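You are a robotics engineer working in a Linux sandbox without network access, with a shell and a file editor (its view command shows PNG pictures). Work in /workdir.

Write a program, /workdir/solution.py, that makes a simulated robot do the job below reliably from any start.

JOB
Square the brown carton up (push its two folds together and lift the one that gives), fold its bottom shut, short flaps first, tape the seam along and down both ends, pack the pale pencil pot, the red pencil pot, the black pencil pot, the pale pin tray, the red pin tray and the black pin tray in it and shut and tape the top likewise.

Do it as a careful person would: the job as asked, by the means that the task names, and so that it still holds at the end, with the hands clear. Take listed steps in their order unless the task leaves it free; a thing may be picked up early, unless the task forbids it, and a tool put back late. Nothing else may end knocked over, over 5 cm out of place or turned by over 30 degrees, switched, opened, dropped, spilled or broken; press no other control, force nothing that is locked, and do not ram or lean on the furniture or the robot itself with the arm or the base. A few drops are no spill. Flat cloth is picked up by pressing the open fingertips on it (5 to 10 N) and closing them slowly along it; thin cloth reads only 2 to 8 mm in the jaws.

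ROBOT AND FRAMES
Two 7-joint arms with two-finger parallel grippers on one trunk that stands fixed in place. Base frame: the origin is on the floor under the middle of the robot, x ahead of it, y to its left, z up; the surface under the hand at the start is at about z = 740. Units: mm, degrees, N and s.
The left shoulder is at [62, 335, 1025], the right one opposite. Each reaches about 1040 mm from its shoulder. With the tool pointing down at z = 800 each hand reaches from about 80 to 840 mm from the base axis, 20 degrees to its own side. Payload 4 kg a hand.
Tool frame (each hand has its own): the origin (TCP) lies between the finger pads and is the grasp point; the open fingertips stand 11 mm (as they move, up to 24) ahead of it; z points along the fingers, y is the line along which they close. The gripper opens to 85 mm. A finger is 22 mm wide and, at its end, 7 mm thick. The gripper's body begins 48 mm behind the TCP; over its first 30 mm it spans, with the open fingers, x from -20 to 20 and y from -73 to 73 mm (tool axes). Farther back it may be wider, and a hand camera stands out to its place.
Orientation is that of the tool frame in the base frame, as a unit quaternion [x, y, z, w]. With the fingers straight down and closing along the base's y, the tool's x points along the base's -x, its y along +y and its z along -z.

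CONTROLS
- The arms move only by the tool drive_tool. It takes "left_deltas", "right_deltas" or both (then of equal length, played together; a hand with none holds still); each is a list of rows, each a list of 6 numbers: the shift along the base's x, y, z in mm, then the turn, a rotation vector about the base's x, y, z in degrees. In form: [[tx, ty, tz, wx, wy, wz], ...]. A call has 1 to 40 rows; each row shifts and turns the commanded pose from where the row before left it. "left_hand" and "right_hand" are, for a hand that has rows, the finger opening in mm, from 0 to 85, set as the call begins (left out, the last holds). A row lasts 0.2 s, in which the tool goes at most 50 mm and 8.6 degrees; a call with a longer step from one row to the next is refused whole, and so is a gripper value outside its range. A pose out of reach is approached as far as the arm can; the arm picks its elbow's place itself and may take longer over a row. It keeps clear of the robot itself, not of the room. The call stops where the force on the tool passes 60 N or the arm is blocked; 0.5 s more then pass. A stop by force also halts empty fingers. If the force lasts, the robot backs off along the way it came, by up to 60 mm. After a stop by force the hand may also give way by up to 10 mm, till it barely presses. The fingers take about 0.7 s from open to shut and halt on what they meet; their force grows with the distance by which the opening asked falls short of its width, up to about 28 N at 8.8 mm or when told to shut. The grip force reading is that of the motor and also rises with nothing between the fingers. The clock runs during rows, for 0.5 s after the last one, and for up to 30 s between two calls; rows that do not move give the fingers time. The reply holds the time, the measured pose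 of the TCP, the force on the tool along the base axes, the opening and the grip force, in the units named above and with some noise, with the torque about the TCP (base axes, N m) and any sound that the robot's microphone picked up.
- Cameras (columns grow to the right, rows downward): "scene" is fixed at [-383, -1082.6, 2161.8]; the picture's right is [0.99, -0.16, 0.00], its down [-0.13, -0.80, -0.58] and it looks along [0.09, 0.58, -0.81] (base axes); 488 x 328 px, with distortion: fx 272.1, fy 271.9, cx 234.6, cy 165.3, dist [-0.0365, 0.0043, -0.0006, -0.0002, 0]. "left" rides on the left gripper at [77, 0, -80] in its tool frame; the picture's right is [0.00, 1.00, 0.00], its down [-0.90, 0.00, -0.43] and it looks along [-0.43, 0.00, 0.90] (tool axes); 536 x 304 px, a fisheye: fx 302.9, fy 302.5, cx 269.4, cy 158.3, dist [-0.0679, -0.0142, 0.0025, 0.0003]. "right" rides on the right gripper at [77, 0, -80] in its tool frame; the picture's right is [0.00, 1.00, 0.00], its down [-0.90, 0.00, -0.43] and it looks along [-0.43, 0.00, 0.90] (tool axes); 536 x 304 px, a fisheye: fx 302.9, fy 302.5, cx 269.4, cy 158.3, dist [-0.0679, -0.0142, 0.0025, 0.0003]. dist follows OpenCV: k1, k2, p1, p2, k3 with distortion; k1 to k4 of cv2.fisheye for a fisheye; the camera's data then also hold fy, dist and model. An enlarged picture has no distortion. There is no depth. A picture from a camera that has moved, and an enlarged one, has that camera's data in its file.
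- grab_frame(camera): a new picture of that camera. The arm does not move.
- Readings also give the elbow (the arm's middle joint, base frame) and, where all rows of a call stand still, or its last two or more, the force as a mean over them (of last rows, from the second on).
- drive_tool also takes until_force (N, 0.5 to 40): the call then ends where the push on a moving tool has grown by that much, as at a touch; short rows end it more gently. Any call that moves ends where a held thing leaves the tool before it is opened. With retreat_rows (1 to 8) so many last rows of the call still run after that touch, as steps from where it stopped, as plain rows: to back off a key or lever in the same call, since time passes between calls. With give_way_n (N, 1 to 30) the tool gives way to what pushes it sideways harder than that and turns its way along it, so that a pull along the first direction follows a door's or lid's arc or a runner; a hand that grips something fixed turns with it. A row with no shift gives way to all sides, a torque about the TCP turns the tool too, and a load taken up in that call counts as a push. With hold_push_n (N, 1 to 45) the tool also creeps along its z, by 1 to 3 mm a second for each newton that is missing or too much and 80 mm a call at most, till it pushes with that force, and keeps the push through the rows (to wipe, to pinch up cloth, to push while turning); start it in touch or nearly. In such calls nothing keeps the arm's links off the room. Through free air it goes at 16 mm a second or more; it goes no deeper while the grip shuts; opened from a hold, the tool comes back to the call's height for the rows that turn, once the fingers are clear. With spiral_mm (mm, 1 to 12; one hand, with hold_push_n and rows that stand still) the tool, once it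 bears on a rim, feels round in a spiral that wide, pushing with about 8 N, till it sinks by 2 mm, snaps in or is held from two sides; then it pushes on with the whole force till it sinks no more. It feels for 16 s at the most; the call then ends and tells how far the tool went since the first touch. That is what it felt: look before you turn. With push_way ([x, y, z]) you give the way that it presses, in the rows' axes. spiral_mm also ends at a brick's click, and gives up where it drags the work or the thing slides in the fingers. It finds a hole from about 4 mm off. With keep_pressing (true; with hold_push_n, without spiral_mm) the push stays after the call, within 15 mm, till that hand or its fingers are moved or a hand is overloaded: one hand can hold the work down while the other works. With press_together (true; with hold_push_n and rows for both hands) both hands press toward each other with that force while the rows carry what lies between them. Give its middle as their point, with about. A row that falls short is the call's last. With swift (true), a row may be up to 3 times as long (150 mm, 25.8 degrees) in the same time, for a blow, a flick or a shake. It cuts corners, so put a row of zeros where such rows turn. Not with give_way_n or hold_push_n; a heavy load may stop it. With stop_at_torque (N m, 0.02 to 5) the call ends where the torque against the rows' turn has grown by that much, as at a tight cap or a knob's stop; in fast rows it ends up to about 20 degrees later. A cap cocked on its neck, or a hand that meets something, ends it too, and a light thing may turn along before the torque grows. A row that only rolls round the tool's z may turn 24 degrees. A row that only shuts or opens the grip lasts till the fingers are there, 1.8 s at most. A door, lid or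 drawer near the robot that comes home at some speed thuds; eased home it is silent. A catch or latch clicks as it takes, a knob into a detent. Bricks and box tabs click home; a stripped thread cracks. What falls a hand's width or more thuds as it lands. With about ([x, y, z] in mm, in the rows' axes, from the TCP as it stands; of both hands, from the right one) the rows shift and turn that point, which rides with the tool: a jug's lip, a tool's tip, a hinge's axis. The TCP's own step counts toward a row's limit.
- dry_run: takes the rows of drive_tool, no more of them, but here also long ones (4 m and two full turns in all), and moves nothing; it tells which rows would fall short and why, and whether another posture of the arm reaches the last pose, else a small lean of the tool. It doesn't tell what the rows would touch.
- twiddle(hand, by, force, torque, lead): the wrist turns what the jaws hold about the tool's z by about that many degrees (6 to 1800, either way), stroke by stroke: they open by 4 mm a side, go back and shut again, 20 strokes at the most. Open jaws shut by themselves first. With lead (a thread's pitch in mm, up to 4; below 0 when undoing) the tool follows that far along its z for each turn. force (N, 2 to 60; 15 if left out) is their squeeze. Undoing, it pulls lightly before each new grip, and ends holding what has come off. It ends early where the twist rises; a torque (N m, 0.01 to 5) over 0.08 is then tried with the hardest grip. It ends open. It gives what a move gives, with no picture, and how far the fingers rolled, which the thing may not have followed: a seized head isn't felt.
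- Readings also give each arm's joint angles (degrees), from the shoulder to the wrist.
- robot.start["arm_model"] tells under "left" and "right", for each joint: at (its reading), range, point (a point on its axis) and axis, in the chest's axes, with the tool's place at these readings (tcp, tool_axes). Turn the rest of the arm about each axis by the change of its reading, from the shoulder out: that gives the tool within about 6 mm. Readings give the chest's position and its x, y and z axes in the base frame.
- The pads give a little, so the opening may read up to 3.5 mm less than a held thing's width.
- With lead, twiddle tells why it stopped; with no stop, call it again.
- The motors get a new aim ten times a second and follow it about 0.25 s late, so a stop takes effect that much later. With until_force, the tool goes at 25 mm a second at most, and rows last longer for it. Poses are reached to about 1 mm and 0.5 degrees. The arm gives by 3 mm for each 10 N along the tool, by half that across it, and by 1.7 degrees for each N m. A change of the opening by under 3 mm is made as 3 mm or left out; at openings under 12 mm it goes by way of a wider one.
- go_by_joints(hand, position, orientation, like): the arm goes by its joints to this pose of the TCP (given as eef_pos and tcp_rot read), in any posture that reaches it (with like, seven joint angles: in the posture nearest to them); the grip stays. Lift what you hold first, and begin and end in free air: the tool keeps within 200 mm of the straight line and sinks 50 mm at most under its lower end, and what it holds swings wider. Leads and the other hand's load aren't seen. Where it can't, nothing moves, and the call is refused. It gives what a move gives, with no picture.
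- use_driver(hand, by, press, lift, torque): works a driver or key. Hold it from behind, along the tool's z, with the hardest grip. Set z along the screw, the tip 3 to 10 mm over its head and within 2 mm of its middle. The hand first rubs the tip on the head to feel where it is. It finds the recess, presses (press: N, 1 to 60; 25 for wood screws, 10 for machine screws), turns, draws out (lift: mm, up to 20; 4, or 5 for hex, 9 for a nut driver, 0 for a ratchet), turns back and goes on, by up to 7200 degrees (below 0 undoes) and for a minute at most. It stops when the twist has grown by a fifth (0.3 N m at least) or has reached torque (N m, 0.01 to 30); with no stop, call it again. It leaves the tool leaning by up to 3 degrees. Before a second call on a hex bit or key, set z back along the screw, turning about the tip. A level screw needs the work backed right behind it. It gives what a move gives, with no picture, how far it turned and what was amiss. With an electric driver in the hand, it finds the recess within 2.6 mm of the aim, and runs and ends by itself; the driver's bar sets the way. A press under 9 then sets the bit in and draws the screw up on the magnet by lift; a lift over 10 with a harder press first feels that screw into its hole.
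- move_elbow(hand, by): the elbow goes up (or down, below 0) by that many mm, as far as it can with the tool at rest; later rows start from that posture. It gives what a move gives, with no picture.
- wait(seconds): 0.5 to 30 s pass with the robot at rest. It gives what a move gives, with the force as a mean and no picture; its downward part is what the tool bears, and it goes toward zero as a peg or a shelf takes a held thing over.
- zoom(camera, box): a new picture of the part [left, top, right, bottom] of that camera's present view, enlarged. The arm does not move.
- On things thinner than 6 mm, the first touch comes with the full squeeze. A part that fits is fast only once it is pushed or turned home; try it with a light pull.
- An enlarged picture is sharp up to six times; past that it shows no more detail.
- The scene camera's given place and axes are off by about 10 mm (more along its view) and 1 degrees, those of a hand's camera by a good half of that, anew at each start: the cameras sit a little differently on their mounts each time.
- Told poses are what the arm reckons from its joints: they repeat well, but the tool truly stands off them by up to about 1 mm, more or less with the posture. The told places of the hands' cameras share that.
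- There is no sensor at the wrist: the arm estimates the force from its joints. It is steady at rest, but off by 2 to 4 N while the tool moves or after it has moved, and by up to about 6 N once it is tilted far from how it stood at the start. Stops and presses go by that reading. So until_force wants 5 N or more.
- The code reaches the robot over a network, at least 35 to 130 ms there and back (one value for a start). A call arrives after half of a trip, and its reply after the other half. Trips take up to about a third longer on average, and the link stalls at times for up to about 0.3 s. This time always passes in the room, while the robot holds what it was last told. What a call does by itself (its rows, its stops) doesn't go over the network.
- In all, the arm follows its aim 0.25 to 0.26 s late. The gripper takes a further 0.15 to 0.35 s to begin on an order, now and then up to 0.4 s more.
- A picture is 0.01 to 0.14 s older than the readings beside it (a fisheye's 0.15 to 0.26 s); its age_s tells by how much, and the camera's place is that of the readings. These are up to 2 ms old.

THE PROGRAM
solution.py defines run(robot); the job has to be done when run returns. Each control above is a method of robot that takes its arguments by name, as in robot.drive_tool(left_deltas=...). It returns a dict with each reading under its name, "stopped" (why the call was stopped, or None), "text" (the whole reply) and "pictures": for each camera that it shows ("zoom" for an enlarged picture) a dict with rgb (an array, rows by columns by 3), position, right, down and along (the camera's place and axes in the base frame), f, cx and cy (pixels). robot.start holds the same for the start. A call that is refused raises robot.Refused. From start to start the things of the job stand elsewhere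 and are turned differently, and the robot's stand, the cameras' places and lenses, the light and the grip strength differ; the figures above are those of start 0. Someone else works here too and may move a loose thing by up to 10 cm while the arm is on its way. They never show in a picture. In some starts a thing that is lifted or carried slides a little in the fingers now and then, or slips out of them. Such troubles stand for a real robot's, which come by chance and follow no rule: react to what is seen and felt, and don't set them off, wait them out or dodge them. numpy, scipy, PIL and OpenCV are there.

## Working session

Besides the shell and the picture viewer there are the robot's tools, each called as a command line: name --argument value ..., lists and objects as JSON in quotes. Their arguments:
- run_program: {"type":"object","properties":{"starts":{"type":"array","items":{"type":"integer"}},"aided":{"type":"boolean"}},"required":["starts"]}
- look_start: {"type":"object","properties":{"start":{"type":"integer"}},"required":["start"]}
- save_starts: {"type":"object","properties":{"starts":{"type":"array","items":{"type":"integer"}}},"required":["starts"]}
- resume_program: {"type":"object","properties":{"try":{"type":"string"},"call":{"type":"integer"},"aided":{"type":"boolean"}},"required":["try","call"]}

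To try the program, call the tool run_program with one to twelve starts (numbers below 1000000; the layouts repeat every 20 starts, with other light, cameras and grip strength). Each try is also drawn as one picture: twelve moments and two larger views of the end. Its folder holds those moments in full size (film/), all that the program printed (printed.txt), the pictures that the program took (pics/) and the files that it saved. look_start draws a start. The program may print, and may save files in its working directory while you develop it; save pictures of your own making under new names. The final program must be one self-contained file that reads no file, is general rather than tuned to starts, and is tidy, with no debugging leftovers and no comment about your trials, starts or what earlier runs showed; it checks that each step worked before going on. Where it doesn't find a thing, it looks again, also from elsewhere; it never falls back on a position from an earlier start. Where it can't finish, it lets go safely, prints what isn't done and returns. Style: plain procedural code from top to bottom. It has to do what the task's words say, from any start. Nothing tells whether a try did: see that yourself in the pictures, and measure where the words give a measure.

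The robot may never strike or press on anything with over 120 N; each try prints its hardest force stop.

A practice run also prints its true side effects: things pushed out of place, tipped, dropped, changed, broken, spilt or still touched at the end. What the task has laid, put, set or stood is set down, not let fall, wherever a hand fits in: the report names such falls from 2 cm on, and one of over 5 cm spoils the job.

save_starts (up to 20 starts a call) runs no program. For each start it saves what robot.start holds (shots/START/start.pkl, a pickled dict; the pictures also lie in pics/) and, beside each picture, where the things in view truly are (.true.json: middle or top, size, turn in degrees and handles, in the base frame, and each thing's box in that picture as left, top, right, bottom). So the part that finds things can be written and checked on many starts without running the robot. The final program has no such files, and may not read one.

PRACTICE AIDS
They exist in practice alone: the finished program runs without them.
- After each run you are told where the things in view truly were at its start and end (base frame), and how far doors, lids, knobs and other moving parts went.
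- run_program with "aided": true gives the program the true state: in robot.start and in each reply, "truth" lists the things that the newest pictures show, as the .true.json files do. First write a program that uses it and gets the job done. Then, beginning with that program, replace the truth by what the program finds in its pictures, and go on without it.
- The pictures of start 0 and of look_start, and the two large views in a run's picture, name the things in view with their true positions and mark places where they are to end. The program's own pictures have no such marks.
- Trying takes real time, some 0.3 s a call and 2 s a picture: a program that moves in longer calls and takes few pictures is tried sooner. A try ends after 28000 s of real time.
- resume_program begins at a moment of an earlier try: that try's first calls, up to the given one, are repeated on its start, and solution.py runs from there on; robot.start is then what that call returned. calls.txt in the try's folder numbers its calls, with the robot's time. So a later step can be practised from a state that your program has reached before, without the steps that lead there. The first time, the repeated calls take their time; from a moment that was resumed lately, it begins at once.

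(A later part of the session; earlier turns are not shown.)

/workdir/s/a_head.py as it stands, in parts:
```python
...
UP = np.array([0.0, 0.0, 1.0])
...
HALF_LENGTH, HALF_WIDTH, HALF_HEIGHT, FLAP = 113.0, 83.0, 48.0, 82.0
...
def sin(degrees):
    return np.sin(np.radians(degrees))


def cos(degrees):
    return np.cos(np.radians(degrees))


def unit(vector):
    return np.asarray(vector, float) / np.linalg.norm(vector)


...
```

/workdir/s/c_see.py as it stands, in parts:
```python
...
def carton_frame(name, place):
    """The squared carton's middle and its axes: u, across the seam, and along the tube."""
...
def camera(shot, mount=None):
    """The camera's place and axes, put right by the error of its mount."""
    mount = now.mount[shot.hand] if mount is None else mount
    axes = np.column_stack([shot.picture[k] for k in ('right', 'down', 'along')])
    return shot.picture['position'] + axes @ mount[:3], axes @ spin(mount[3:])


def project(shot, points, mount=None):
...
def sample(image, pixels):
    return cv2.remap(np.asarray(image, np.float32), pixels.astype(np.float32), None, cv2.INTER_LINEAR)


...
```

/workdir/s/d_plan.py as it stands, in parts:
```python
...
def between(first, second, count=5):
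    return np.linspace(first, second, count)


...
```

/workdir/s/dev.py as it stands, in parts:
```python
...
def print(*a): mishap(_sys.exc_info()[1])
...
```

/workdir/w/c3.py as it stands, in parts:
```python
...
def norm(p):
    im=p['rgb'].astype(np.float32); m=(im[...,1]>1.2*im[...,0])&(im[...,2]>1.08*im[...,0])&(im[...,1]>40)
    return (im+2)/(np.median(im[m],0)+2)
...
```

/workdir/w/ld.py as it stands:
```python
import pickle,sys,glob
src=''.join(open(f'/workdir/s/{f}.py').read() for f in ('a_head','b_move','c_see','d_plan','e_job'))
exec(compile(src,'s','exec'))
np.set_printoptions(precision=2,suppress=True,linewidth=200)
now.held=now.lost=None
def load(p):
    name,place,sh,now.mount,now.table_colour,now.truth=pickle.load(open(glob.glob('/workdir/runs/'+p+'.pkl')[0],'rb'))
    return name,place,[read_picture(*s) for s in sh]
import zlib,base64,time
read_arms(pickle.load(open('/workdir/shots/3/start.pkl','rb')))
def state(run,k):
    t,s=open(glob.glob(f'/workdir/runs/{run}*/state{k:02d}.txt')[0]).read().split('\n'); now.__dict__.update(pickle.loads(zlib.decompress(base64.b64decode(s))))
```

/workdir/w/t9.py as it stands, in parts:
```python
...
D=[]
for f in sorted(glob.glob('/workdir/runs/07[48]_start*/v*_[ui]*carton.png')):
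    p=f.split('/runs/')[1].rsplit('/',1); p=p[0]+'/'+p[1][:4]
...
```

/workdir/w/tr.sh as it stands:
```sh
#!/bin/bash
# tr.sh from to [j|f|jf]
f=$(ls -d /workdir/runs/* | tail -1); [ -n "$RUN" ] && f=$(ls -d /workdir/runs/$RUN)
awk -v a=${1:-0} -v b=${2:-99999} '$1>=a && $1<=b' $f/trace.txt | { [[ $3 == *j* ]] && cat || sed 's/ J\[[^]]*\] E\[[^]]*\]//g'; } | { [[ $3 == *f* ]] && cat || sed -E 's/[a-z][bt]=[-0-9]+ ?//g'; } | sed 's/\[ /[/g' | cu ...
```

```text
truly, parts that move: brown carton left bottom flap turns from 90 (shut) to 0 (open) degrees: 0 at the start, 0 to 93.7 on the way, 89.7 at the end; brown carton left wall turns from 90 (shut) to 0 (open) degrees: 2 at the start, 2 to 134.8 on the way, 89.7 at the end; brown carton front bottom flap turns from 90 (shut) to 0 (open) degrees: 0 at the start, 0 to 90.5 on the way, 90 at the end; brown carton left top flap turns from 90 (shut) to 0 (open) degrees: 0 at the start, 0 to 92.7 on the way, 89.9 at the end; brown carton front top flap turns from 90 (shut) to 0 (open) degrees: 0 at the start, -35.1 to 90.3 on the way, 90.2 at the end; brown carton back bottom flap turns from 90 (shut) to 0 (open) degrees: 0 at the start, -3.1 to 90.3 on the way, 90 at the end; brown carton back wall turns from 90 (shut) to 0 (open) degrees: 178 at the start, 45.2 to 178 on the way, 90.3 at the end; brown carton back top flap turns from 90 (shut) to 0 (open) degrees: 0 at the start, -41.5 to 90.4 on the way, 90.1 at the end
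DONE 1224.1

start 52: the program ran to its end; ended at 1351 s after 498 calls; force stops 0; side effects: none; picture: runs/081_start52/film.png
truly, at the start (base frame, mm): brown carton middle [423.0, -205.0, 742.0], turned -90.0 degrees; pale pencil pot middle [300.0, 170.0, 775.0], turned -51.0 degrees; brown carton inside top [381.0, -205.0, 823.0], turned -90.0 degrees; red pencil pot middle [420.0, 203.0, 775.0], turned -122.0 degrees; black pencil pot middle [630.0, 108.0, 775.0], turned 86.0 degrees; pale pin tray middle [282.0, 19.0, 757.0], turned -173.0 degrees; red pin tray middle [406.0, -4.0, 757.0], turned 29.0 degrees; black pin tray middle [638.0, 0.0, 757.0], turned -55.0 degrees; brown carton left top flap middle [508.0, -175.0, 748.0], turned to 0.0 degrees (shut 90.0, open 0.0); brown carton front top flap middle [512.0, -205.0, 742.0], turned to 0.0 degrees (shut 90.0, open 0.0); brown carton left wall middle [423.0, -175.0, 748.0], turned to 2.0 degrees (shut 90.0, open 0.0); brown carton back top flap middle [512.0, -365.0, 751.0], turned to 0.0 degrees (shut 90.0, open 0.0); brown carton back wall middle [423.0, -365.0, 751.0], turned to 178.0 degrees (shut 90.0, open 0.0); brown carton left bottom flap middle [338.0, -175.0, 748.0], turned to 0.0 degrees (shut 90.0, open 0.0); leaflet middle [757.0, -285.0, 873.0], turned -90.0 degrees; brown carton front bottom flap middle [334.0, -205.0, 742.0], turned to 0.0 degrees (shut 90.0, open 0.0)
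truly, at the end (base frame, mm): brown carton middle [530.0, -325.0, 790.0], turned -79.0 degrees; peen hammer middle [328.0, 612.0, 788.0], turned -90.0 degrees; red tape gun middle [444.0, -618.0, 769.0], turned 10.0 degrees; brown carton right top flap middle [463.0, -412.0, 834.0], turned to 90.0 degrees (shut 90.0, open 0.0); brown carton right wall middle [471.0, -451.0, 790.0], turned to 89.5 degrees (shut 90.0, open 0.0); label feeder middle [599.0, 620.0, 777.0], turned -90.0 degrees; brown carton back top flap middle [410.0, -350.0, 838.0], turned to 90.1 degrees (shut 90.0, open 0.0)
truly, parts that move: brown carton left top flap turns from 90 (shut) to 0 (open) degrees: 0 at the start, 0 to 93.8 on the way, 90 at the end; brown carton front top flap turns from 90 (shut) to 0 (open) degrees: 0 at the start, -45.8 to 90.3 on the way, 90.3 at the end; brown carton left wall turns from 90 (shut) to 0 (open) degrees: 2 at the start, 2 to 134.6 on the way, 89.5 at the end; brown carton back top flap turns from 90 (shut) to 0 (open) degrees: 0 at the start, -29.4 to 90.4 on the way, 90.1 at the end; brown carton back wall turns from 90 (shut) to 0 (open) degrees: 178 at the start, 45.4 to 178 on the way, 90.5 at the end; brown carton left bottom flap turns from 90 (shut) to 0 (open) degrees: 0 at the start, 0 to 93.9 on the way, 89.7 at the end; brown carton front bottom flap turns from 90 (shut) to 0 (open) degrees: 0 at the start, 0 to 90.5 on the way, 90 at the end; brown carton back bottom flap turns from 90 (shut) to 0 (open) degrees: 0 at the start, -3.4 to 90.3 on the way, 90 at the end
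696 pack:1801>shift_item:1755 the red pencil pot is no longer under the hand
1102 tape_seam:1718>lay_tape:1679>carry_gun:1443>move:290>check_hold:262 the tape gun has slipped out of the fingers
DONE 1350.9

start 55: the program ran to its end; ended at 1445 s after 588 calls; force stops 0; side effects: none; picture: runs/081_start55/film.png
truly, at the start (base frame, mm): brown carton middle [377.0, -259.0, 742.0], turned -64.0 degrees; pale pencil pot middle [299.0, 229.0, 775.0], turned 35.0 degrees; brown carton inside top [340.0, -277.0, 823.0], turned -64.0 degrees; red pencil pot middle [503.0, -16.0, 775.0], turned -103.0 degrees; black pencil pot middle [388.0, 210.0, 775.0], turned -118.0 degrees; pale pin tray middle [377.0, -40.0, 757.0], turned 48.0 degrees; red pin tray middle [580.0, 202.0, 757.0], turned -65.0 degrees; black pin tray middle [360.0, 101.0, 757.0], turned 144.0 degrees; brown carton left top flap middle [440.0, -194.0, 748.0], turned to 0.0 degrees (shut 90.0, open 0.0); brown carton front top flap middle [457.0, -219.0, 742.0], turned to 0.0 degrees (shut 90.0, open 0.0); leaflet middle [737.0, -213.0, 873.0], turned -83.0 degrees; brown carton left wall middle [364.0, -232.0, 748.0], turned to 2.0 degrees (shut 90.0, open 0.0); brown carton back top flap middle [528.0, -363.0, 751.0], turned to 0.0 degrees (shut 90.0, open 0.0); brown carton back wall middle [448.0, -402.0, 751.0], turned to 178.0 degrees (shut 90.0, open 0.0); brown carton left bottom flap middle [288.0, -269.0, 748.0], turned to 0.0 degrees (shut 90.0, open 0.0); brown carton front bottom flap middle [298.0, -298.0, 742.0], turned to 0.0 degrees (shut 90.0, open 0.0)
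truly, at the end (base frame, mm): brown carton middle [550.0, -323.0, 790.0], turned -81.0 degrees; peen hammer middle [328.0, 612.0, 788.0], turned -90.0 degrees; paper label middle [546.0, 620.0, 816.0], turned -90.0 degrees; red tape gun middle [463.0, -629.0, 769.0], turned 17.0 degrees; brown carton right top flap middle [481.0, -408.0, 834.0], turned to 90.0 degrees (shut 90.0, open 0.0); label feeder middle [599.0, 620.0, 777.0], turned -90.0 degrees; brown carton right wall middle [488.0, -448.0, 790.0], turned to 89.2 degrees (shut 90.0, open 0.0); brown carton back top flap middle [429.0, -345.0, 838.0], turned to 90.2 degrees (shut 90.0, open 0.0)
truly, parts that move: brown carton left top flap turns from 90 (shut) to 0 (open) degrees: 0 at the start, 0 to 95.2 on the way, 89.9 at the end; brown carton front top flap turns from 90 (shut) to 0 (open) degrees: 0 at the start, -34.9 to 90.3 on the way, 90.2 at the end; brown carton left wall turns from 90 (shut) to 0 (open) degrees: 2 at the start, 2 to 134.1 on the way, 89.2 at the end; brown carton back top flap turns from 90 (shut) to 0 (open) degrees: 0 at the start, -41.7 to 90.5 on the way, 90.2 at the end; brown carton back wall turns from 90 (shut) to 0 (open) degrees: 178 at the start, 45.9 to 178 on the way, 90.8 at the end; brown carton left bottom flap turns from 90 (shut) to 0 (open) degrees: 0 at the start, 0 to 93.8 on the way, 89.7 at the end; brown carton front bottom flap turns from 90 (shut) to 0 (open) degrees: 0 at the start, 0 to 90.4 on the way, 90 at the end; brown carton back bottom flap turns from 90 (shut) to 0 (open) degrees: 0 at the start, -3.8 to 90.3 on the way, 90 at the end
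86 square_up:1492 the flat carton is no longer between the hands
323 fold_flaps:1615 the flaps have sprung open
385 fold_flaps:1615 the flaps have sprung open
444 fold_flaps:1615 the flaps have sprung open
884 pack:1801>shift_item:1755 the pale pencil pot is no longer under the hand
DONE 1444.7

start 59: the program ran to its end; ended at 1064 s after 399 calls; force stops 0; side effects: none; picture: runs/081_start59/film.png
truly, at the start (base frame, mm): brown carton middle [399.0, -247.0, 742.0], turned -106.0 degrees; pale pencil pot middle [526.0, 191.0, 775.0], turned -63.0 degrees; brown carton inside top [358.0, -236.0, 823.0], turned -106.0 degrees; red pencil pot middle [348.0, 62.0, 775.0], turned -94.0 degrees; black pencil pot middle [412.0, -35.0, 775.0], turned -96.0 degrees; pale pin tray middle [311.0, -55.0, 757.0], turned -6.0 degrees; red pin tray middle [487.0, 53.0, 757.0], turned 83.0 degrees; black pin tray middle [635.0, -64.0, 757.0], turned 103.0 degrees; brown carton left wall middle [407.0, -218.0, 748.0], turned to 2.0 degrees (shut 90.0, open 0.0); brown carton left bottom flap middle [325.0, -195.0, 748.0], turned to 0.0 degrees (shut 90.0, open 0.0); brown carton left top flap middle [489.0, -242.0, 748.0], turned to 0.0 degrees (shut 90.0, open 0.0); brown carton front bottom flap middle [313.0, -223.0, 742.0], turned to 0.0 degrees (shut 90.0, open 0.0); brown carton front top flap middle [484.0, -272.0, 742.0], turned to 0.0 degrees (shut 90.0, open 0.0); brown carton back wall middle [355.0, -401.0, 751.0], turned to 178.0 degrees (shut 90.0, open 0.0); brown carton back bottom flap middle [270.0, -377.0, 751.0], turned to 0.0 degrees (shut 90.0, open 0.0); brown carton back top flap middle [440.0, -426.0, 751.0], turned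 to 0.0 degrees (shut 90.0, open 0.0)
truly, at the end (base frame, mm): brown carton middle [548.0, -324.0, 790.0], turned -80.0 degrees; peen hammer middle [328.0, 562.0, 788.0], turned -90.0 degrees; red tape gun middle [480.0, -716.0, 769.0], turned -1.0 degrees; paper label middle [546.0, 570.0, 816.0], turned -90.0 degrees; brown carton right top flap middle [479.0, -409.0, 834.0], turned to 90.0 degrees (shut 90.0, open 0.0); brown carton right wall middle [486.0, -449.0, 790.0], turned to 89.3 degrees (shut 90.0, open 0.0); label feeder middle [599.0, 570.0, 777.0], turned -90.0 degrees; brown carton back top flap middle [427.0, -347.0, 838.0], turned to 90.2 degrees (shut 90.0, open 0.0)
truly, parts that move: brown carton left wall turns from 90 (shut) to 0 (open) degrees: 2 at the start, 2 to 134 on the way, 89.3 at the end; brown carton left bottom flap turns from 90 (shut) to 0 (open) degrees: 0 at the start, 0 to 94.6 on the way, 89.7 at the end; brown carton left top flap turns from 90 (shut) to 0 (open) degrees: 0 at the start, -0.2 to 94.1 on the way, 90 at the end; brown carton front bottom flap turns from 90 (shut) to 0 (open) degrees: 0 at the start, 0 to 90.5 on the way, 90 at the end; brown carton front top flap turns from 90 (shut) to 0 (open) degrees: 0 at the start, -34.7 to 90.3 on the way, 90.2 at the end; brown carton back wall turns from 90 (shut) to 0 (open) degrees: 178 at the start, 46 to 178 on the way, 90.7 at the end; brown carton back bottom flap turns from 90 (shut) to 0 (open) degrees: 0 at the start, -3.6 to 90.3 on the way, 90 at the end; brown carton back top flap turns from 90 (shut) to 0 (open) degrees: 0 at the start, -41.2 to 90.5 on the way, 90.2 at the end
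DONE 1064.1

start 45: the program ran to its end; ended at 1192 s after 459 calls; force stops 0; side effects: none; picture: runs/081_start45/film.png
truly, at the start (base frame, mm): brown carton middle [373.0, -55.0, 742.0], turned -90.0 degrees; pale pencil pot middle [498.0, 364.0, 775.0], turned 46.0 degrees; brown carton inside top [331.0, -55.0, 823.0], turned -90.0 degrees; red pencil pot middle [409.0, 317.0, 775.0], turned 32.0 degrees; black pencil pot middle [312.0, 293.0, 775.0], turned 23.0 degrees; pale pin tray middle [268.0, 160.0, 757.0], turned -118.0 degrees; red pin tray middle [415.0, 140.0, 757.0], turned -15.0 degrees; black pin tray middle [583.0, 216.0, 757.0], turned 24.0 degrees; paper label middle [496.0, 770.0, 816.0], turned -90.0 degrees; brown carton left wall middle [373.0, -25.0, 748.0], turned to 2.0 degrees (shut 90.0, open 0.0); label feeder middle [549.0, 770.0, 777.0], turned -90.0 degrees; brown carton left top flap middle [458.0, -25.0, 748.0], turned to 0.0 degrees (shut 90.0, open 0.0); brown carton left bottom flap middle [288.0, -25.0, 748.0], turned to 0.0 degrees (shut 90.0, open 0.0); brown carton front top flap middle [462.0, -55.0, 742.0], turned to 0.0 degrees (shut 90.0, open 0.0); brown carton front bottom flap middle [284.0, -55.0, 742.0], turned to 0.0 degrees (shut 90.0, open 0.0); wire nail middle [382.0, 783.0, 774.0], turned -90.0 degrees
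truly, at the end (base frame, mm): brown carton middle [495.0, -213.0, 790.0], turned -71.0 degrees; peen hammer middle [278.0, 762.0, 788.0], turned -90.0 degrees; label feeder middle [549.0, 770.0, 777.0], turned -90.0 degrees; red tape gun middle [393.0, -470.0, 769.0], turned 10.0 degrees
truly, parts that move: brown carton left wall turns from 90 (shut) to 0 (open) degrees: 2 at the start, 2 to 134.5 on the way, 88.7 at the end; brown carton left top flap turns from 90 (shut) to 0 (open) degrees: 0 at the start, 0 to 93.3 on the way, 90 at the end; brown carton left bottom flap turns from 90 (shut) to 0 (open) degrees: 0 at the start, 0 to 93.4 on the way, 89.7 at the end; brown carton front top flap turns from 90 (shut) to 0 (open) degrees: 0 at the start, -40.7 to 90.3 on the way, 90.3 at the end; brown carton front bottom flap turns from 90 (shut) to 0 (open) degrees: 0 at the start, 0 to 90.4 on the way, 90 at the end; brown carton back wall turns from 90 (shut) to 0 (open) degrees: 178 at the start, 45.5 to 178 on the way, 91.3 at the end; brown carton back top flap turns from 90 (shut) to 0 (open) degrees: 0 at the start, -36.7 to 90.4 on the way, 90.2 at the end; brown carton back bottom flap turns from 90 (shut) to 0 (open) degrees: 0 at the start, -4.1 to 90.3 on the way, 90 at the end
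DONE 1192.1

start 53: the program ran to its end; ended at 1156 s after 468 calls; force stops 0; side effects: tape gun is still touched; picture: runs/081_start53/film.png
truly, at the start (base frame, mm): brown carton middle [369.0, -77.0, 742.0], turned -78.0 degrees; pale pencil pot middle [414.0, 231.0, 775.0], turned 64.0 degrees; brown carton inside top [328.0, -86.0, 823.0], turned -78.0 degrees; red pencil pot middle [601.0, 334.0, 775.0], turned -49.0 degrees; black pencil pot middle [516.0, 229.0, 775.0], turned 90.0 degrees; pale pin tray middle [350.0, 115.0, 757.0], turned -107.0 degrees; red pin tray middle [477.0, 131.0, 757.0], turned -136.0 degrees; black pin tray middle [638.0, 198.0, 757.0], turned -10.0 degrees; brown carton back top flap middle [490.0, -215.0, 751.0], turned to 0.0 degrees (shut 90.0, open 0.0); brown carton front top flap middle [456.0, -59.0, 742.0], turned to 0.0 degrees (shut 90.0, open 0.0); brown carton left top flap middle [445.0, -30.0, 748.0], turned to 0.0 degrees (shut 90.0, open 0.0); brown carton back wall middle [403.0, -234.0, 751.0], turned to 178.0 degrees (shut 90.0, open 0.0); brown carton left wall middle [362.0, -48.0, 748.0], turned to 2.0 degrees (shut 90.0, open 0.0); leaflet middle [801.0, -105.0, 873.0], turned -92.0 degrees; brown carton back bottom flap middle [316.0, -253.0, 751.0], turned to 0.0 degrees (shut 90.0, open 0.0); red tape gun middle [450.0, -389.0, 769.0], turned -8.0 degrees
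truly, at the end (base frame, mm): brown carton inside top [483.0, -175.0, 748.0], turned -60.0 degrees; red pencil pot middle [519.0, -149.0, 778.0], turned 30.0 degrees; black pencil pot middle [552.0, -208.0, 782.0], turned 30.0 degrees; red pin tray middle [454.0, -187.0, 760.0], turned -150.0 degrees; black pin tray middle [486.0, -245.0, 764.0], turned -150.0 degrees; red tape gun middle [461.0, -295.0, 1088.0], turned -39.0 degrees; brown carton back top flap middle [447.0, -196.0, 838.0], turned to 90.2 degrees (shut 90.0, open 0.0); brown carton right top flap middle [518.0, -237.0, 834.0], turned to 90.0 degrees (shut 90.0, open 0.0); brown carton front top flap middle [518.0, -155.0, 838.0], turned to 90.3 degrees (shut 90.0, open 0.0); brown carton left top flap middle [447.0, -114.0, 834.0], turned to 90.0 degrees (shut 90.0, open 0.0); brown carton back wall middle [412.0, -216.0, 790.0], turned to 90.2 degrees (shut 90.0, open 0.0); brown carton right wall middle [538.0, -272.0, 790.0], turned to 89.8 degrees (shut 90.0, open 0.0); brown carton left wall middle [427.0, -78.0, 790.0], turned to 89.8 degrees (shut 90.0, open 0.0); peen hammer middle [328.0, 762.0, 788.0], turned -90.0 degrees; brown carton right bottom flap middle [518.0, -237.0, 745.0], turned to 89.7 degrees (shut 90.0, open 0.0); paper label middle [546.0, 770.0, 816.0], turned -90.0 degrees
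truly, parts that move: brown carton back top flap turns from 90 (shut) to 0 (open) degrees: 0 at the start, -39.7 to 90.4 on the way, 90.2 at the end; brown carton front top flap turns from 90 (shut) to 0 (open) degrees: 0 at the start, -36.7 to 90.3 on the way, 90.3 at the end; brown carton left top flap turns from 90 (shut) to 0 (open) degrees: 0 at the start, 0 to 93.6 on the way, 90 at the end; brown carton back wall turns from 90 (shut) to 0 (open) degrees: 178 at the start, 46.2 to 178 on the way, 90.2 at the end; brown carton left wall turns from 90 (shut) to 0 (open) degrees: 2 at the start, 2 to 133.8 on the way, 89.8 at the end; brown carton back bottom flap turns from 90 (shut) to 0 (open) degrees: 0 at the start, -3.5 to 90.3 on the way, 90 at the end; brown carton left bottom flap turns from 90 (shut) to 0 (open) degrees: 0 at the start, 0 to 93.5 on the way, 89.7 at the end; brown carton front bottom flap turns from 90 (shut) to 0 (open) degrees: 0 at the start, 0 to 90.4 on the way, 90 at the end
1102 tape_seam:1718>lay_tape:1702>roll:1660>move:297 stopped in row 26 (right hand): the arm was blocked (forearm on the robot's body); the commanded pose is now t heard: rip, rip, rip
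1104 withdraw:1835>move:297 stopped in row 5 (right hand): the arm was blocked (forearm on the robot's body); the commanded pose is now th
1131 withdraw:1844>put_back:1822>move:305 the right hand did not get where it should right hand out of reach, approached as far as the arm can: row 2 (row 2: joint 4 at its end (1 is at the shoulder); short by 7.0 mm and 0.0 degrees)
1143 withdraw:1844>put_back:1822>move:305 the right hand did not get where it should right hand out of reach, approached as far as the arm can: row 2 (row 2: joint 4 at its end (1 is at the shoulder); short by 7.0 mm and 0.0 degrees)
1156 withdraw:1844>put_back:1822>move:305 the right hand did not get where it should right hand out of reach, approached as far as the arm can: row 2 (row 2: joint 4 at its end (1 is at the shoulder); short by 7.0 mm and 0.0 degrees)
GAVE UP at 15 tape its top
```

```bash
cd /workdir; for s in 42 58 49; do echo == $s; grep -B4 "long flap has not" runs/081_start$s/log.txt | cut -c1-170; done; echo == 55; grep -B2 "sprung" runs/081_start55/log.txt | cut -c1-170; RUN=081_start58 w/tr.sh 205 229 f | cut -c1-200
```

```text
== 42
  943 upright carton [ 380 -379  -91   -1    1   88  -13  -18   90   90   90   90] 0.98 err [-0.3  1.   0. ] rb=90 rt=0 lt=-0 bt=-13 ft=-19 lw=88
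  943 upright carton [ 380 -379  -91   -1   -2    0  -12  -19   90   90   90   90] 0.00 err [-0.3  1.   0. ] rb=90 rt=0 lt=-0 bt=-13 ft=-19 lw=88
  948 upright carton [ 380 -379  -90   -2    2    1  -12  -19   90   90   90   90] 0.95 err [0.5 1.4 0. ] rb=90 rt=0 lt=-0 ft=-19 bt=-13 lw=88
  977 fold  0.00 F [1.9 1.  5.9] [ 0.7 -1.4  4.7]
!! 977 fold_flaps:1611>fold_long:1600 a long flap has not come down
== 58
  180 inverted carton [ 442 -338  -80    0    1    2    0    2    0    0    2    1] 0.92 err [0.6 1.2 0. ] rb=-0 lb=0 fb=0 bb=0 rt=-0 lw=90
  180 inverted carton [ 442 -338  -80    0   -1   -2   -1    1    0    0    2    1] 0.00 err [0.6 1.2 0. ] rb=-0 lb=0 fb=0 bb=0 rt=-0 lw=90
  201 inverted carton [ 441 -339  -80    0    2   -2   -2   -1    0    0    2    0] 0.97 err [-0.7  0.3  0. ] rb=-0 lb=0 bb=0 fb=0 lt=0 lw=90
  228 fold  0.00 F [1.8 1.5 5.4] [-0.5 -1.   5.9]
!! 228 fold_flaps:1611>fold_long:1600 a long flap has not come down
--
  935 upright carton [ 488 -337  -80   -1   88    1  -17  -13   90   90   90   90] 0.98 err [-0.6  1.3  0. ] lb=90 lt=0 rt=-0 bt=-18 ft=-15 lw=89
  935 upright carton [ 488 -337  -80   -1   -2   -1  -18  -14   90   90   90   90] 0.00 err [-0.6  1.3  0. ] lb=90 lt=0 rt=-0 bt=-18 ft=-15 lw=89
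  944 upright carton [ 488 -337  -80   -1    3    0  -19  -14   90   90   90   90] 0.95 err [-0.4  0.5  0. ] rb=90 rt=-0 lt=0 ft=-15 bt=-18 lw=89
  974 fold  0.00 F [0.9 1.7 5.5] [ 3.8 -2.6  3.2]
!! 974 fold_flaps:1611>fold_long:1600 a long flap has not come down
== 49
  921 upright carton [ 459 -219  -70    0    1    1  -15  -17   90   90   90   90] 0.96 err [0.7 0.8 0. ] rb=90 rt=-0 lt=0 bt=-16 ft=-18 lw=89
  921 upright carton [ 459 -219  -70    0   -2    0  -16  -17   90   90   90   90] 0.00 err [0.7 0.8 0. ] rb=90 rt=-0 lt=0 bt=-16 ft=-18 lw=89
  926 upright carton [ 459 -220  -70   -1    2    1  -16  -18   90   90   90   90] 0.96 err [1.  0.4 0. ] rb=90 rt=-0 lt=0 ft=-18 bt=-16 lw=89
  955 fold  0.00 F [ 3.4 -1.   4.8] [-0.2  0.2  4.5]
!! 955 fold_flaps:1611>fold_long:1600 a long flap has not come down
== 55
  323 inverted carton [ 439 -338  -83    1   88   88   51   45    0    1    2    1] 0.96 err [0.6 0.5 0. ] lb=88 rb=88 fb=52 bb=46 rt=-0 lw=89
  323 inverted carton [ 439 -338  -83    1   88   88   50   20    0    1    2    1] 0.00 err [0.6 0.5 0. ] lb=88 rb=88 fb=52 bb=46 rt=-0 lw=89
!! 323 fold_flaps:1615 the flaps have sprung open
--
  385 inverted carton [ 428 -341  -83    1   88   88   51   47    0    1    3    1] 0.95 err [ 0.9 -0.   0. ] rb=88 lb=88 fb=52 bb=49 rt=-0 lw=89
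  385 inverted carton [ 428 -341  -83    1   88   88   50   19    0    1    3    1] 0.00 err [ 0.9 -0.   0. ] rb=88 lb=88 fb=52 bb=49 rt=-0 lw=89
!! 385 fold_flaps:1615 the flaps have sprung open
--
  444 inverted carton [ 419 -342  -83    1   88   88   51   48   -1    1    3    1] 0.96 err [0.9 0.  0. ] lb=88 rb=88 fb=52 bb=50 rt=-0 lw=89
  444 inverted carton [ 419 -342  -83    1   88   88   50   19   -1    1    3    1] 0.00 err [0.9 0.  0. ] lb=88 rb=88 fb=52 bb=50 rt=-0 lw=89
!! 444 fold_flaps:1615 the flaps have sprung open
207.9 fold_flaps:40 L[439 -175 995] F[0 1 -1] g0 R[485 -434 1002] F[0 2 1] g85 |rb=-0 lb=0 bb=0 fb=0 lt=0 lw=90 [361 -353 869] y-80 t90
215.5 fold_flaps:41 L[451 -252 938] F[-1 -1 2] g0 R[468 -333 921] F[2 -2 4] g86 |lb=93 bb=-3 rb=94 fb=0 bt=1 lw=89 [360 -346 869] y-80 t90
219.4 fold_long:2 L[344 -271 1044] F[0 0 -1] g0 |bb=-1 rb=94 lb=93 fb=0 bt=0 lw=89 [361 -346 869] y-81 t90
221.2 fold_long:3 L[344 -272 1019] F[0 2 4] g0 |bb=-1 rb=94 lb=93 fb=0 bt=-0 lw=89 [361 -346 869] y-81 t90
227.9 fold_long:4 L[412 -260 940] F[2 2 5] g0 |lb=94 fb=90 bb=-1 rb=94 bt=-0 lw=89 [360 -346 869] y-81 t90
```

```bash
cd /workdir/w; sed -i 's/07\[48\]_start/0[78][481]_start/' t9.py; python3 t9.py | head -2; cat > t10.py <<'E'
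from ld import *
from multiprocessing import Pool
D=pickle.load(open('flaps.pkl','rb'))
def scan(name,place,shots):
    middle,axes=carton_frame(name,place); top=middle+HALF_HEIGHT*UP; u,v=axes[:,0],axes[:,1]
    angles=np.arange(-36,67); R=[]
    for out,hinge,half in [(s*u,111*s*u-4*UP,77*v) for s in (-1,1)]+[(s*v,81*s*v,108*u) for s in (-1,1)]:
        rim=np.array([(-1,25),(-1,FLAP),(0,FLAP),(1,FLAP),(1,25)])
        edges=between(rim[:-1],rim[1:],16)
        ways=np.outer(cos(angles),UP)-np.outer(sin(angles),out)
        points=top+hinge+edges[...,:1]*half+edges[...,1:]*ways[:,None,None]
        S=[]
        for shot in shots:
            px=project(shot,points); al=px[:,-1:]-px[:,:1]; n=al[...,::-1]*[1,-1]/np.linalg.norm(al,axis=-1,keepdims=True)
            im=np.dstack([shot.light,2*shot.warm])
            prof=np.array([sample(im,(px+k*n).reshape(-1,64,2)) for k in (-2,-1,0,1,2)]).reshape(5,-1,16,4,2)
            c=np.minimum(np.linalg.norm(np.clip(prof[2:]-prof[:-2],-.2,.2).mean(2),axis=-1),.2)/.2   # 3, ang, edge
            S.append((c[1],c.max(0),np.minimum(np.linalg.norm(prof[3]-prof[1],axis=-1),.2).mean(1)/.2))
        R.append(S)
    return np.array(R)
def job(d):
    name,place,sh=load(d[1])
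    return scan(name,place,sh)
if __name__=='__main__':
    with Pool(2) as p: R=p.map(job,D)
    pickle.dump(np.array(R),open('/tmp/prof.pkl','wb'))
E
python3 t10.py; cat > t11.py <<'E'
import pickle,numpy as np,itertools
np.set_printoptions(precision=2,suppress=True,linewidth=200)
D=pickle.load(open('flaps.pkl','rb')); R=pickle.load(open('/tmp/prof.pkl','rb')); ANG=np.arange(-36,67,1.0)
F={'mean':lambda c:c.mean((0,2)),'prod':lambda c:np.sqrt(c[...,[0,3]].mean((0,2))*c[...,1:3].mean((0,2))),'sides3':lambda c:(c*[1.5,.5,.5,1.5]).mean((0,2)),'sqrt':lambda c:np.sqrt(c).mean((0,2))**2,
 'sides':lambda c:(c*[1.7,.3,.3,1.7]).mean((0,2))}
for mode in (0,1,2):
 for fn,f in F.items():
  for ks in ((2,3),):
    E=[];T=[];B=[];M=[]
    for d,r in zip(D,R):
        for i in ks:
            k=('left','right','near','far')[i]
            if k not in d[2] or d[2][k]>70: continue
            s=f(r[i][:,mode]); s=np.convolve(s,[.25,.5,.25],'same'); good=np.abs(ANG-d[2][k])<7
            E.append(ANG[s.argmax()]-d[2][k]); T.append(d[2][k]); M.append(s[good].max()-s[~good].max())
    E=np.array(E);T=np.array(T);M=np.array(M)
    print(mode,fn,*['%d: %.1f/%.1f bad %d/%d %s'%(lo,np.median(E[m]),np.percentile(np.abs(E[m]),90),(np.abs(E[m])>6).sum(),m.sum(),np.percentile(M[m],[0,5])) for lo,hi in ((-30,-8),(-8,20),(20,70)) for m in [(T>lo)&(T<=hi)]])
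E
python3 t11.py; ls ../runs/081_start55/v01*; python3 - <<'E'
from ld import *
D=pickle.load(open('flaps.pkl','rb'))
p=[d[1] for d in D if 'start55' in d[1] and d[2]['far']>30][0]; print(p)
name,place,sh=load(p)
cv2.imwrite('o.png',np.hstack([cv2.resize(s.picture['rgb'][:,130:400,::-1],None,fx=2.5,fy=2.5) for s in sh]))
E
```

```text
566
Counter({(0, 0): 179, (90, 90): 138, (50, 50): 105, (-20, -20): 54, (-20, -10): 36, (-10, -20): 34, (0, -20): 8, (40, -20): 6, (40, 0): 3, (40, -10): 3})
0 mean -30: 0.2/1.4 bad 0/265 [0.18 0.29] -8: -0.2/1.9 bad 0/369 [0.02 0.11] 20: -2.4/3.2 bad 6/222 [-0.12  0.04]
0 prod -30: 0.2/1.4 bad 0/265 [0.23 0.33] -8: -0.2/1.7 bad 0/369 [0.05 0.13] 20: -2.4/3.1 bad 6/222 [-0.13  0.04]
0 sides3 -30: 0.3/1.6 bad 0/265 [0.03 0.14] -8: -0.2/2.1 bad 2/369 [-0.02  0.13] 20: -2.4/3.7 bad 6/222 [-0.13  0.05]
0 sqrt -30: 0.3/1.4 bad 0/265 [0.18 0.32] -8: -0.1/2.1 bad 27/369 [-0.09 -0.03] 20: -2.4/3.2 bad 6/222 [-0.13  0.06]
0 sides -30: 0.4/1.7 bad 6/265 [-0.04  0.08] -8: -0.1/2.2 bad 2/369 [-0.05  0.12] 20: -2.4/3.9 bad 7/222 [-0.11  0.05]
1 mean -30: 0.2/1.7 bad 0/265 [0.17 0.26] -8: -0.4/2.0 bad 0/369 [0.06 0.15] 20: -2.5/3.9 bad 0/222 [0.   0.07]
1 prod -30: 0.2/1.7 bad 0/265 [0.19 0.27] -8: -0.4/2.0 bad 0/369 [0.09 0.17] 20: -2.5/3.9 bad 1/222 [-0.    0.08]
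1 sides3 -30: 0.3/1.9 bad 0/265 [0.06 0.14] -8: -0.4/2.0 bad 2/369 [-0.02  0.14] 20: -3.0/4.3 bad 5/222 [-0.05  0.07]
1 sqrt -30: 0.2/1.8 bad 0/265 [0.18 0.28] -8: -0.1/2.1 bad 30/369 [-0.1  -0.04] 20: -2.6/3.9 bad 0/222 [0.01 0.08]
1 sides -30: 0.3/2.0 bad 1/265 [-0.01  0.08] -8: -0.2/2.1 bad 3/369 [-0.02  0.11] 20: -3.2/4.6 bad 6/222 [-0.08  0.07]
2 mean -30: 0.1/1.3 bad 0/265 [0.01 0.23] -8: -0.3/1.6 bad 2/369 [-0.02  0.07] 20: -2.3/3.1 bad 8/222 [-0.05  0.04]
2 prod -30: 0.1/1.3 bad 0/265 [0.01 0.23] -8: -0.3/1.4 bad 2/369 [-0.01  0.08] 20: -2.3/3.1 bad 8/222 [-0.05  0.04]
2 sides3 -30: 0.4/1.3 bad 2/265 [-0.01  0.14] -8: -0.2/2.0 bad 3/369 [0.01 0.08] 20: -2.4/3.6 bad 9/222 [-0.06  0.03]
2 sqrt -30: 0.1/1.3 bad 0/265 [0.01 0.24] -8: -0.1/19.8 bad 41/369 [-0.23 -0.13] 20: -2.3/3.1 bad 9/222 [-0.06  0.04]
2 sides -30: 0.5/1.4 bad 3/265 [-0.03  0.1 ] -8: -0.1/2.1 bad 4/369 [-0.05  0.08] 20: -2.5/3.9 bad 9/222 [-0.08  0.03]
../runs/081_start55/v010.pkl
../runs/081_start55/v010_flat_carton.png
../runs/081_start55/v011.pkl
../runs/081_start55/v011_lying_carton.png
../runs/081_start55/v012.pkl
../runs/081_start55/v012_inverted_carton.png
../runs/081_start55/v013.pkl
../runs/081_start55/v013_lying_carton.png
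../runs/081_start55/v014.pkl
../runs/081_start55/v014_inverted_carton.png
../runs/081_start55/v015.pkl
../runs/081_start55/v015_inverted_carton.png
../runs/081_start55/v016.pkl
../runs/081_start55/v016_inverted_carton.png
../runs/081_start55/v017.pkl
../runs/081_start55/v017_inverted_carton.png
../runs/081_start55/v018.pkl
../runs/081_start55/v018_inverted_carton.png
../runs/081_start55/v019.pkl
../runs/081_start55/v019_inverted_carton.png
081_start55/v016Exception ignored on flushing sys.stdout:
BrokenPipeError: [Errno 32] Broken pipe
```

View /workdir/w/o.png

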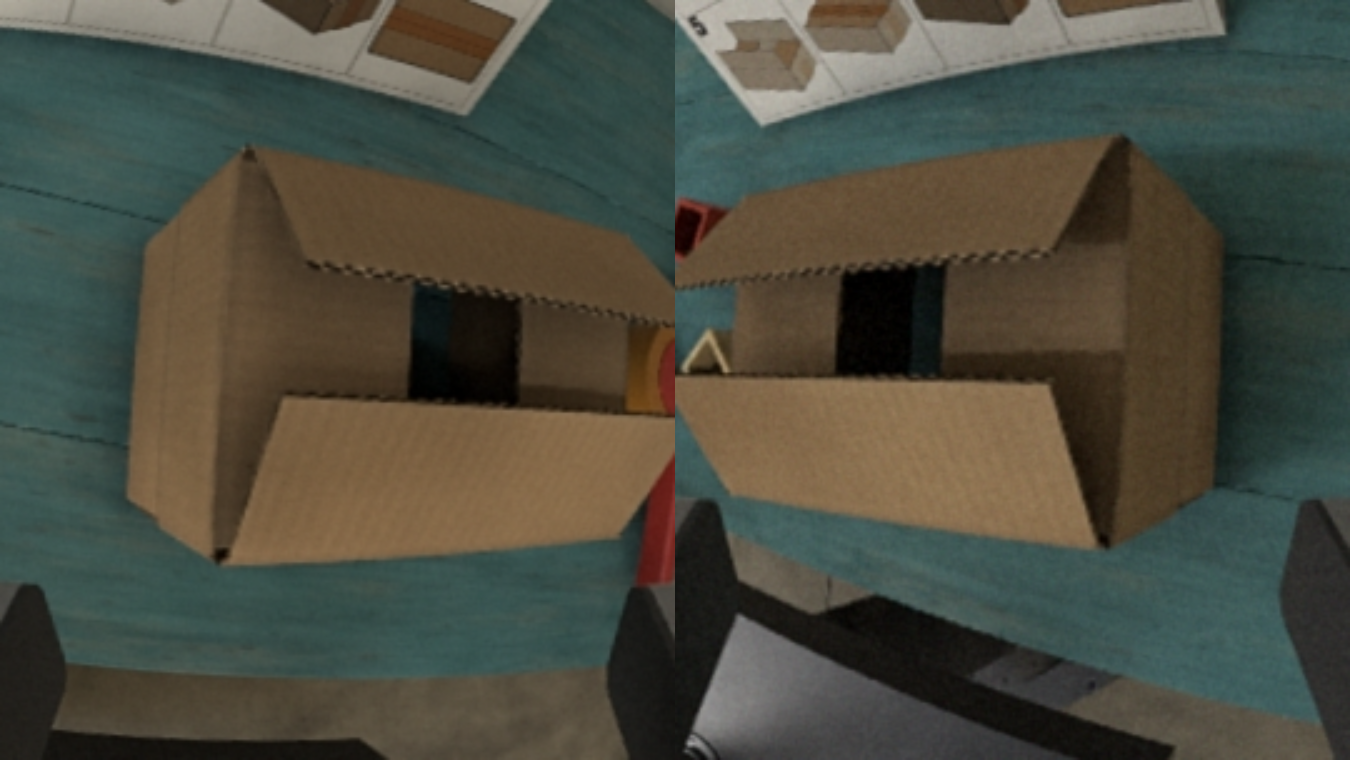

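```bash
cd /workdir/w; python3 - <<'E'
s=open('t10.py').read()
s=s.replace("S.append((c[1],c.max(0),np.minimum(np.linalg.norm(prof[3]-prof[1],axis=-1),.2).mean(1)/.2))",
"eye=camera(shot)[0]-top-hinge; eye=unit(eye-unit(half)*(eye@unit(half))); fac=np.degrees(np.arccos(np.abs(ways@eye))); S.append((c[1],c.max(0),fac[:,None]*np.ones(4)))")
open('t10.py','w').write(s)
E
python3 t10.py; cat > t11.py <<'E'
import pickle,numpy as np,itertools
np.set_printoptions(precision=2,suppress=True,linewidth=200)
D=pickle.load(open('flaps.pkl','rb')); R=pickle.load(open('/tmp/prof.pkl','rb')); ANG=np.arange(-36,67,1.0)
for mode in (0,1):
 for low,w in ((1,5),(.75,5),(.6,5),(.5,5),(.6,8),(.4,8)):
  for ks in ((2,3),):
    E=[];T=[];B=[];M=[]
    for d,r in zip(D,R):
        for i in ks:
            k=('left','right','near','far')[i]
            if k not in d[2] or d[2][k]>70: continue
            s=(r[i][:,mode]*np.interp(r[i][:,2],[w/2,w],[low,1])).mean((0,2)); s=np.convolve(s,[.25,.5,.25],'same'); good=np.abs(ANG-d[2][k])<7
            E.append(ANG[s.argmax()]-d[2][k]); T.append(d[2][k]); M.append(s[good].max()-s[~good].max())
    E=np.array(E);T=np.array(T);M=np.array(M)
    print(mode,low,w,*['%d: %.1f/%.1f bad %d/%d %s'%(lo,np.median(E[m]),np.percentile(np.abs(E[m]),90),(np.abs(E[m])>6).sum(),m.sum(),np.percentile(M[m],[0,5])) for lo,hi in ((-30,-8),(-8,20),(20,70)) for m in [(T>lo)&(T<=hi)]])
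E
python3 t11.py
```

```text
0 1 5 -30: 0.2/1.4 bad 0/265 [0.18 0.29] -8: -0.2/1.9 bad 0/369 [0.02 0.11] 20: -2.4/3.2 bad 6/222 [-0.12  0.04]
0 0.75 5 -30: 0.2/1.4 bad 0/265 [0.21 0.29] -8: -0.2/2.0 bad 0/369 [0.02 0.11] 20: -2.4/3.1 bad 0/222 [0.08 0.23]
0 0.6 5 -30: 0.2/1.4 bad 0/265 [0.21 0.29] -8: -0.2/2.0 bad 0/369 [0.02 0.11] 20: -2.4/3.1 bad 0/222 [0.2  0.29]
0 0.5 5 -30: 0.2/1.4 bad 0/265 [0.21 0.29] -8: -0.2/2.0 bad 0/369 [0.02 0.11] 20: -2.4/3.1 bad 0/222 [0.24 0.31]
0 0.6 8 -30: 0.2/1.4 bad 0/265 [0.23 0.32] -8: -0.2/2.0 bad 0/369 [0.02 0.11] 20: -2.4/3.1 bad 0/222 [0.21 0.3 ]
0 0.4 8 -30: 0.2/1.4 bad 0/265 [0.23 0.32] -8: -0.2/2.1 bad 0/369 [0.02 0.11] 20: -2.4/3.1 bad 0/222 [0.24 0.31]
1 1 5 -30: 0.2/1.7 bad 0/265 [0.17 0.26] -8: -0.4/2.0 bad 0/369 [0.06 0.15] 20: -2.5/3.9 bad 0/222 [0.   0.07]
1 0.75 5 -30: 0.2/1.7 bad 0/265 [0.17 0.27] -8: -0.3/2.0 bad 0/369 [0.06 0.15] 20: -2.5/3.9 bad 0/222 [0.2  0.25]
1 0.6 5 -30: 0.2/1.7 bad 0/265 [0.17 0.27] -8: -0.2/2.0 bad 0/369 [0.06 0.15] 20: -2.5/3.9 bad 0/222 [0.22 0.29]
1 0.5 5 -30: 0.2/1.7 bad 0/265 [0.17 0.28] -8: -0.2/2.0 bad 0/369 [0.06 0.14] 20: -2.5/3.9 bad 0/222 [0.22 0.3 ]
1 0.6 8 -30: 0.2/1.7 bad 0/265 [0.17 0.29] -8: -0.8/2.1 bad 0/369 [0.06 0.14] 20: -2.5/3.9 bad 0/222 [0.22 0.3 ]
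1 0.4 8 -30: 0.2/1.7 bad 0/265 [0.17 0.29] -8: -0.4/2.2 bad 0/369 [0.06 0.14] 20: -2.5/3.9 bad 0/222 [0.22 0.29]
```

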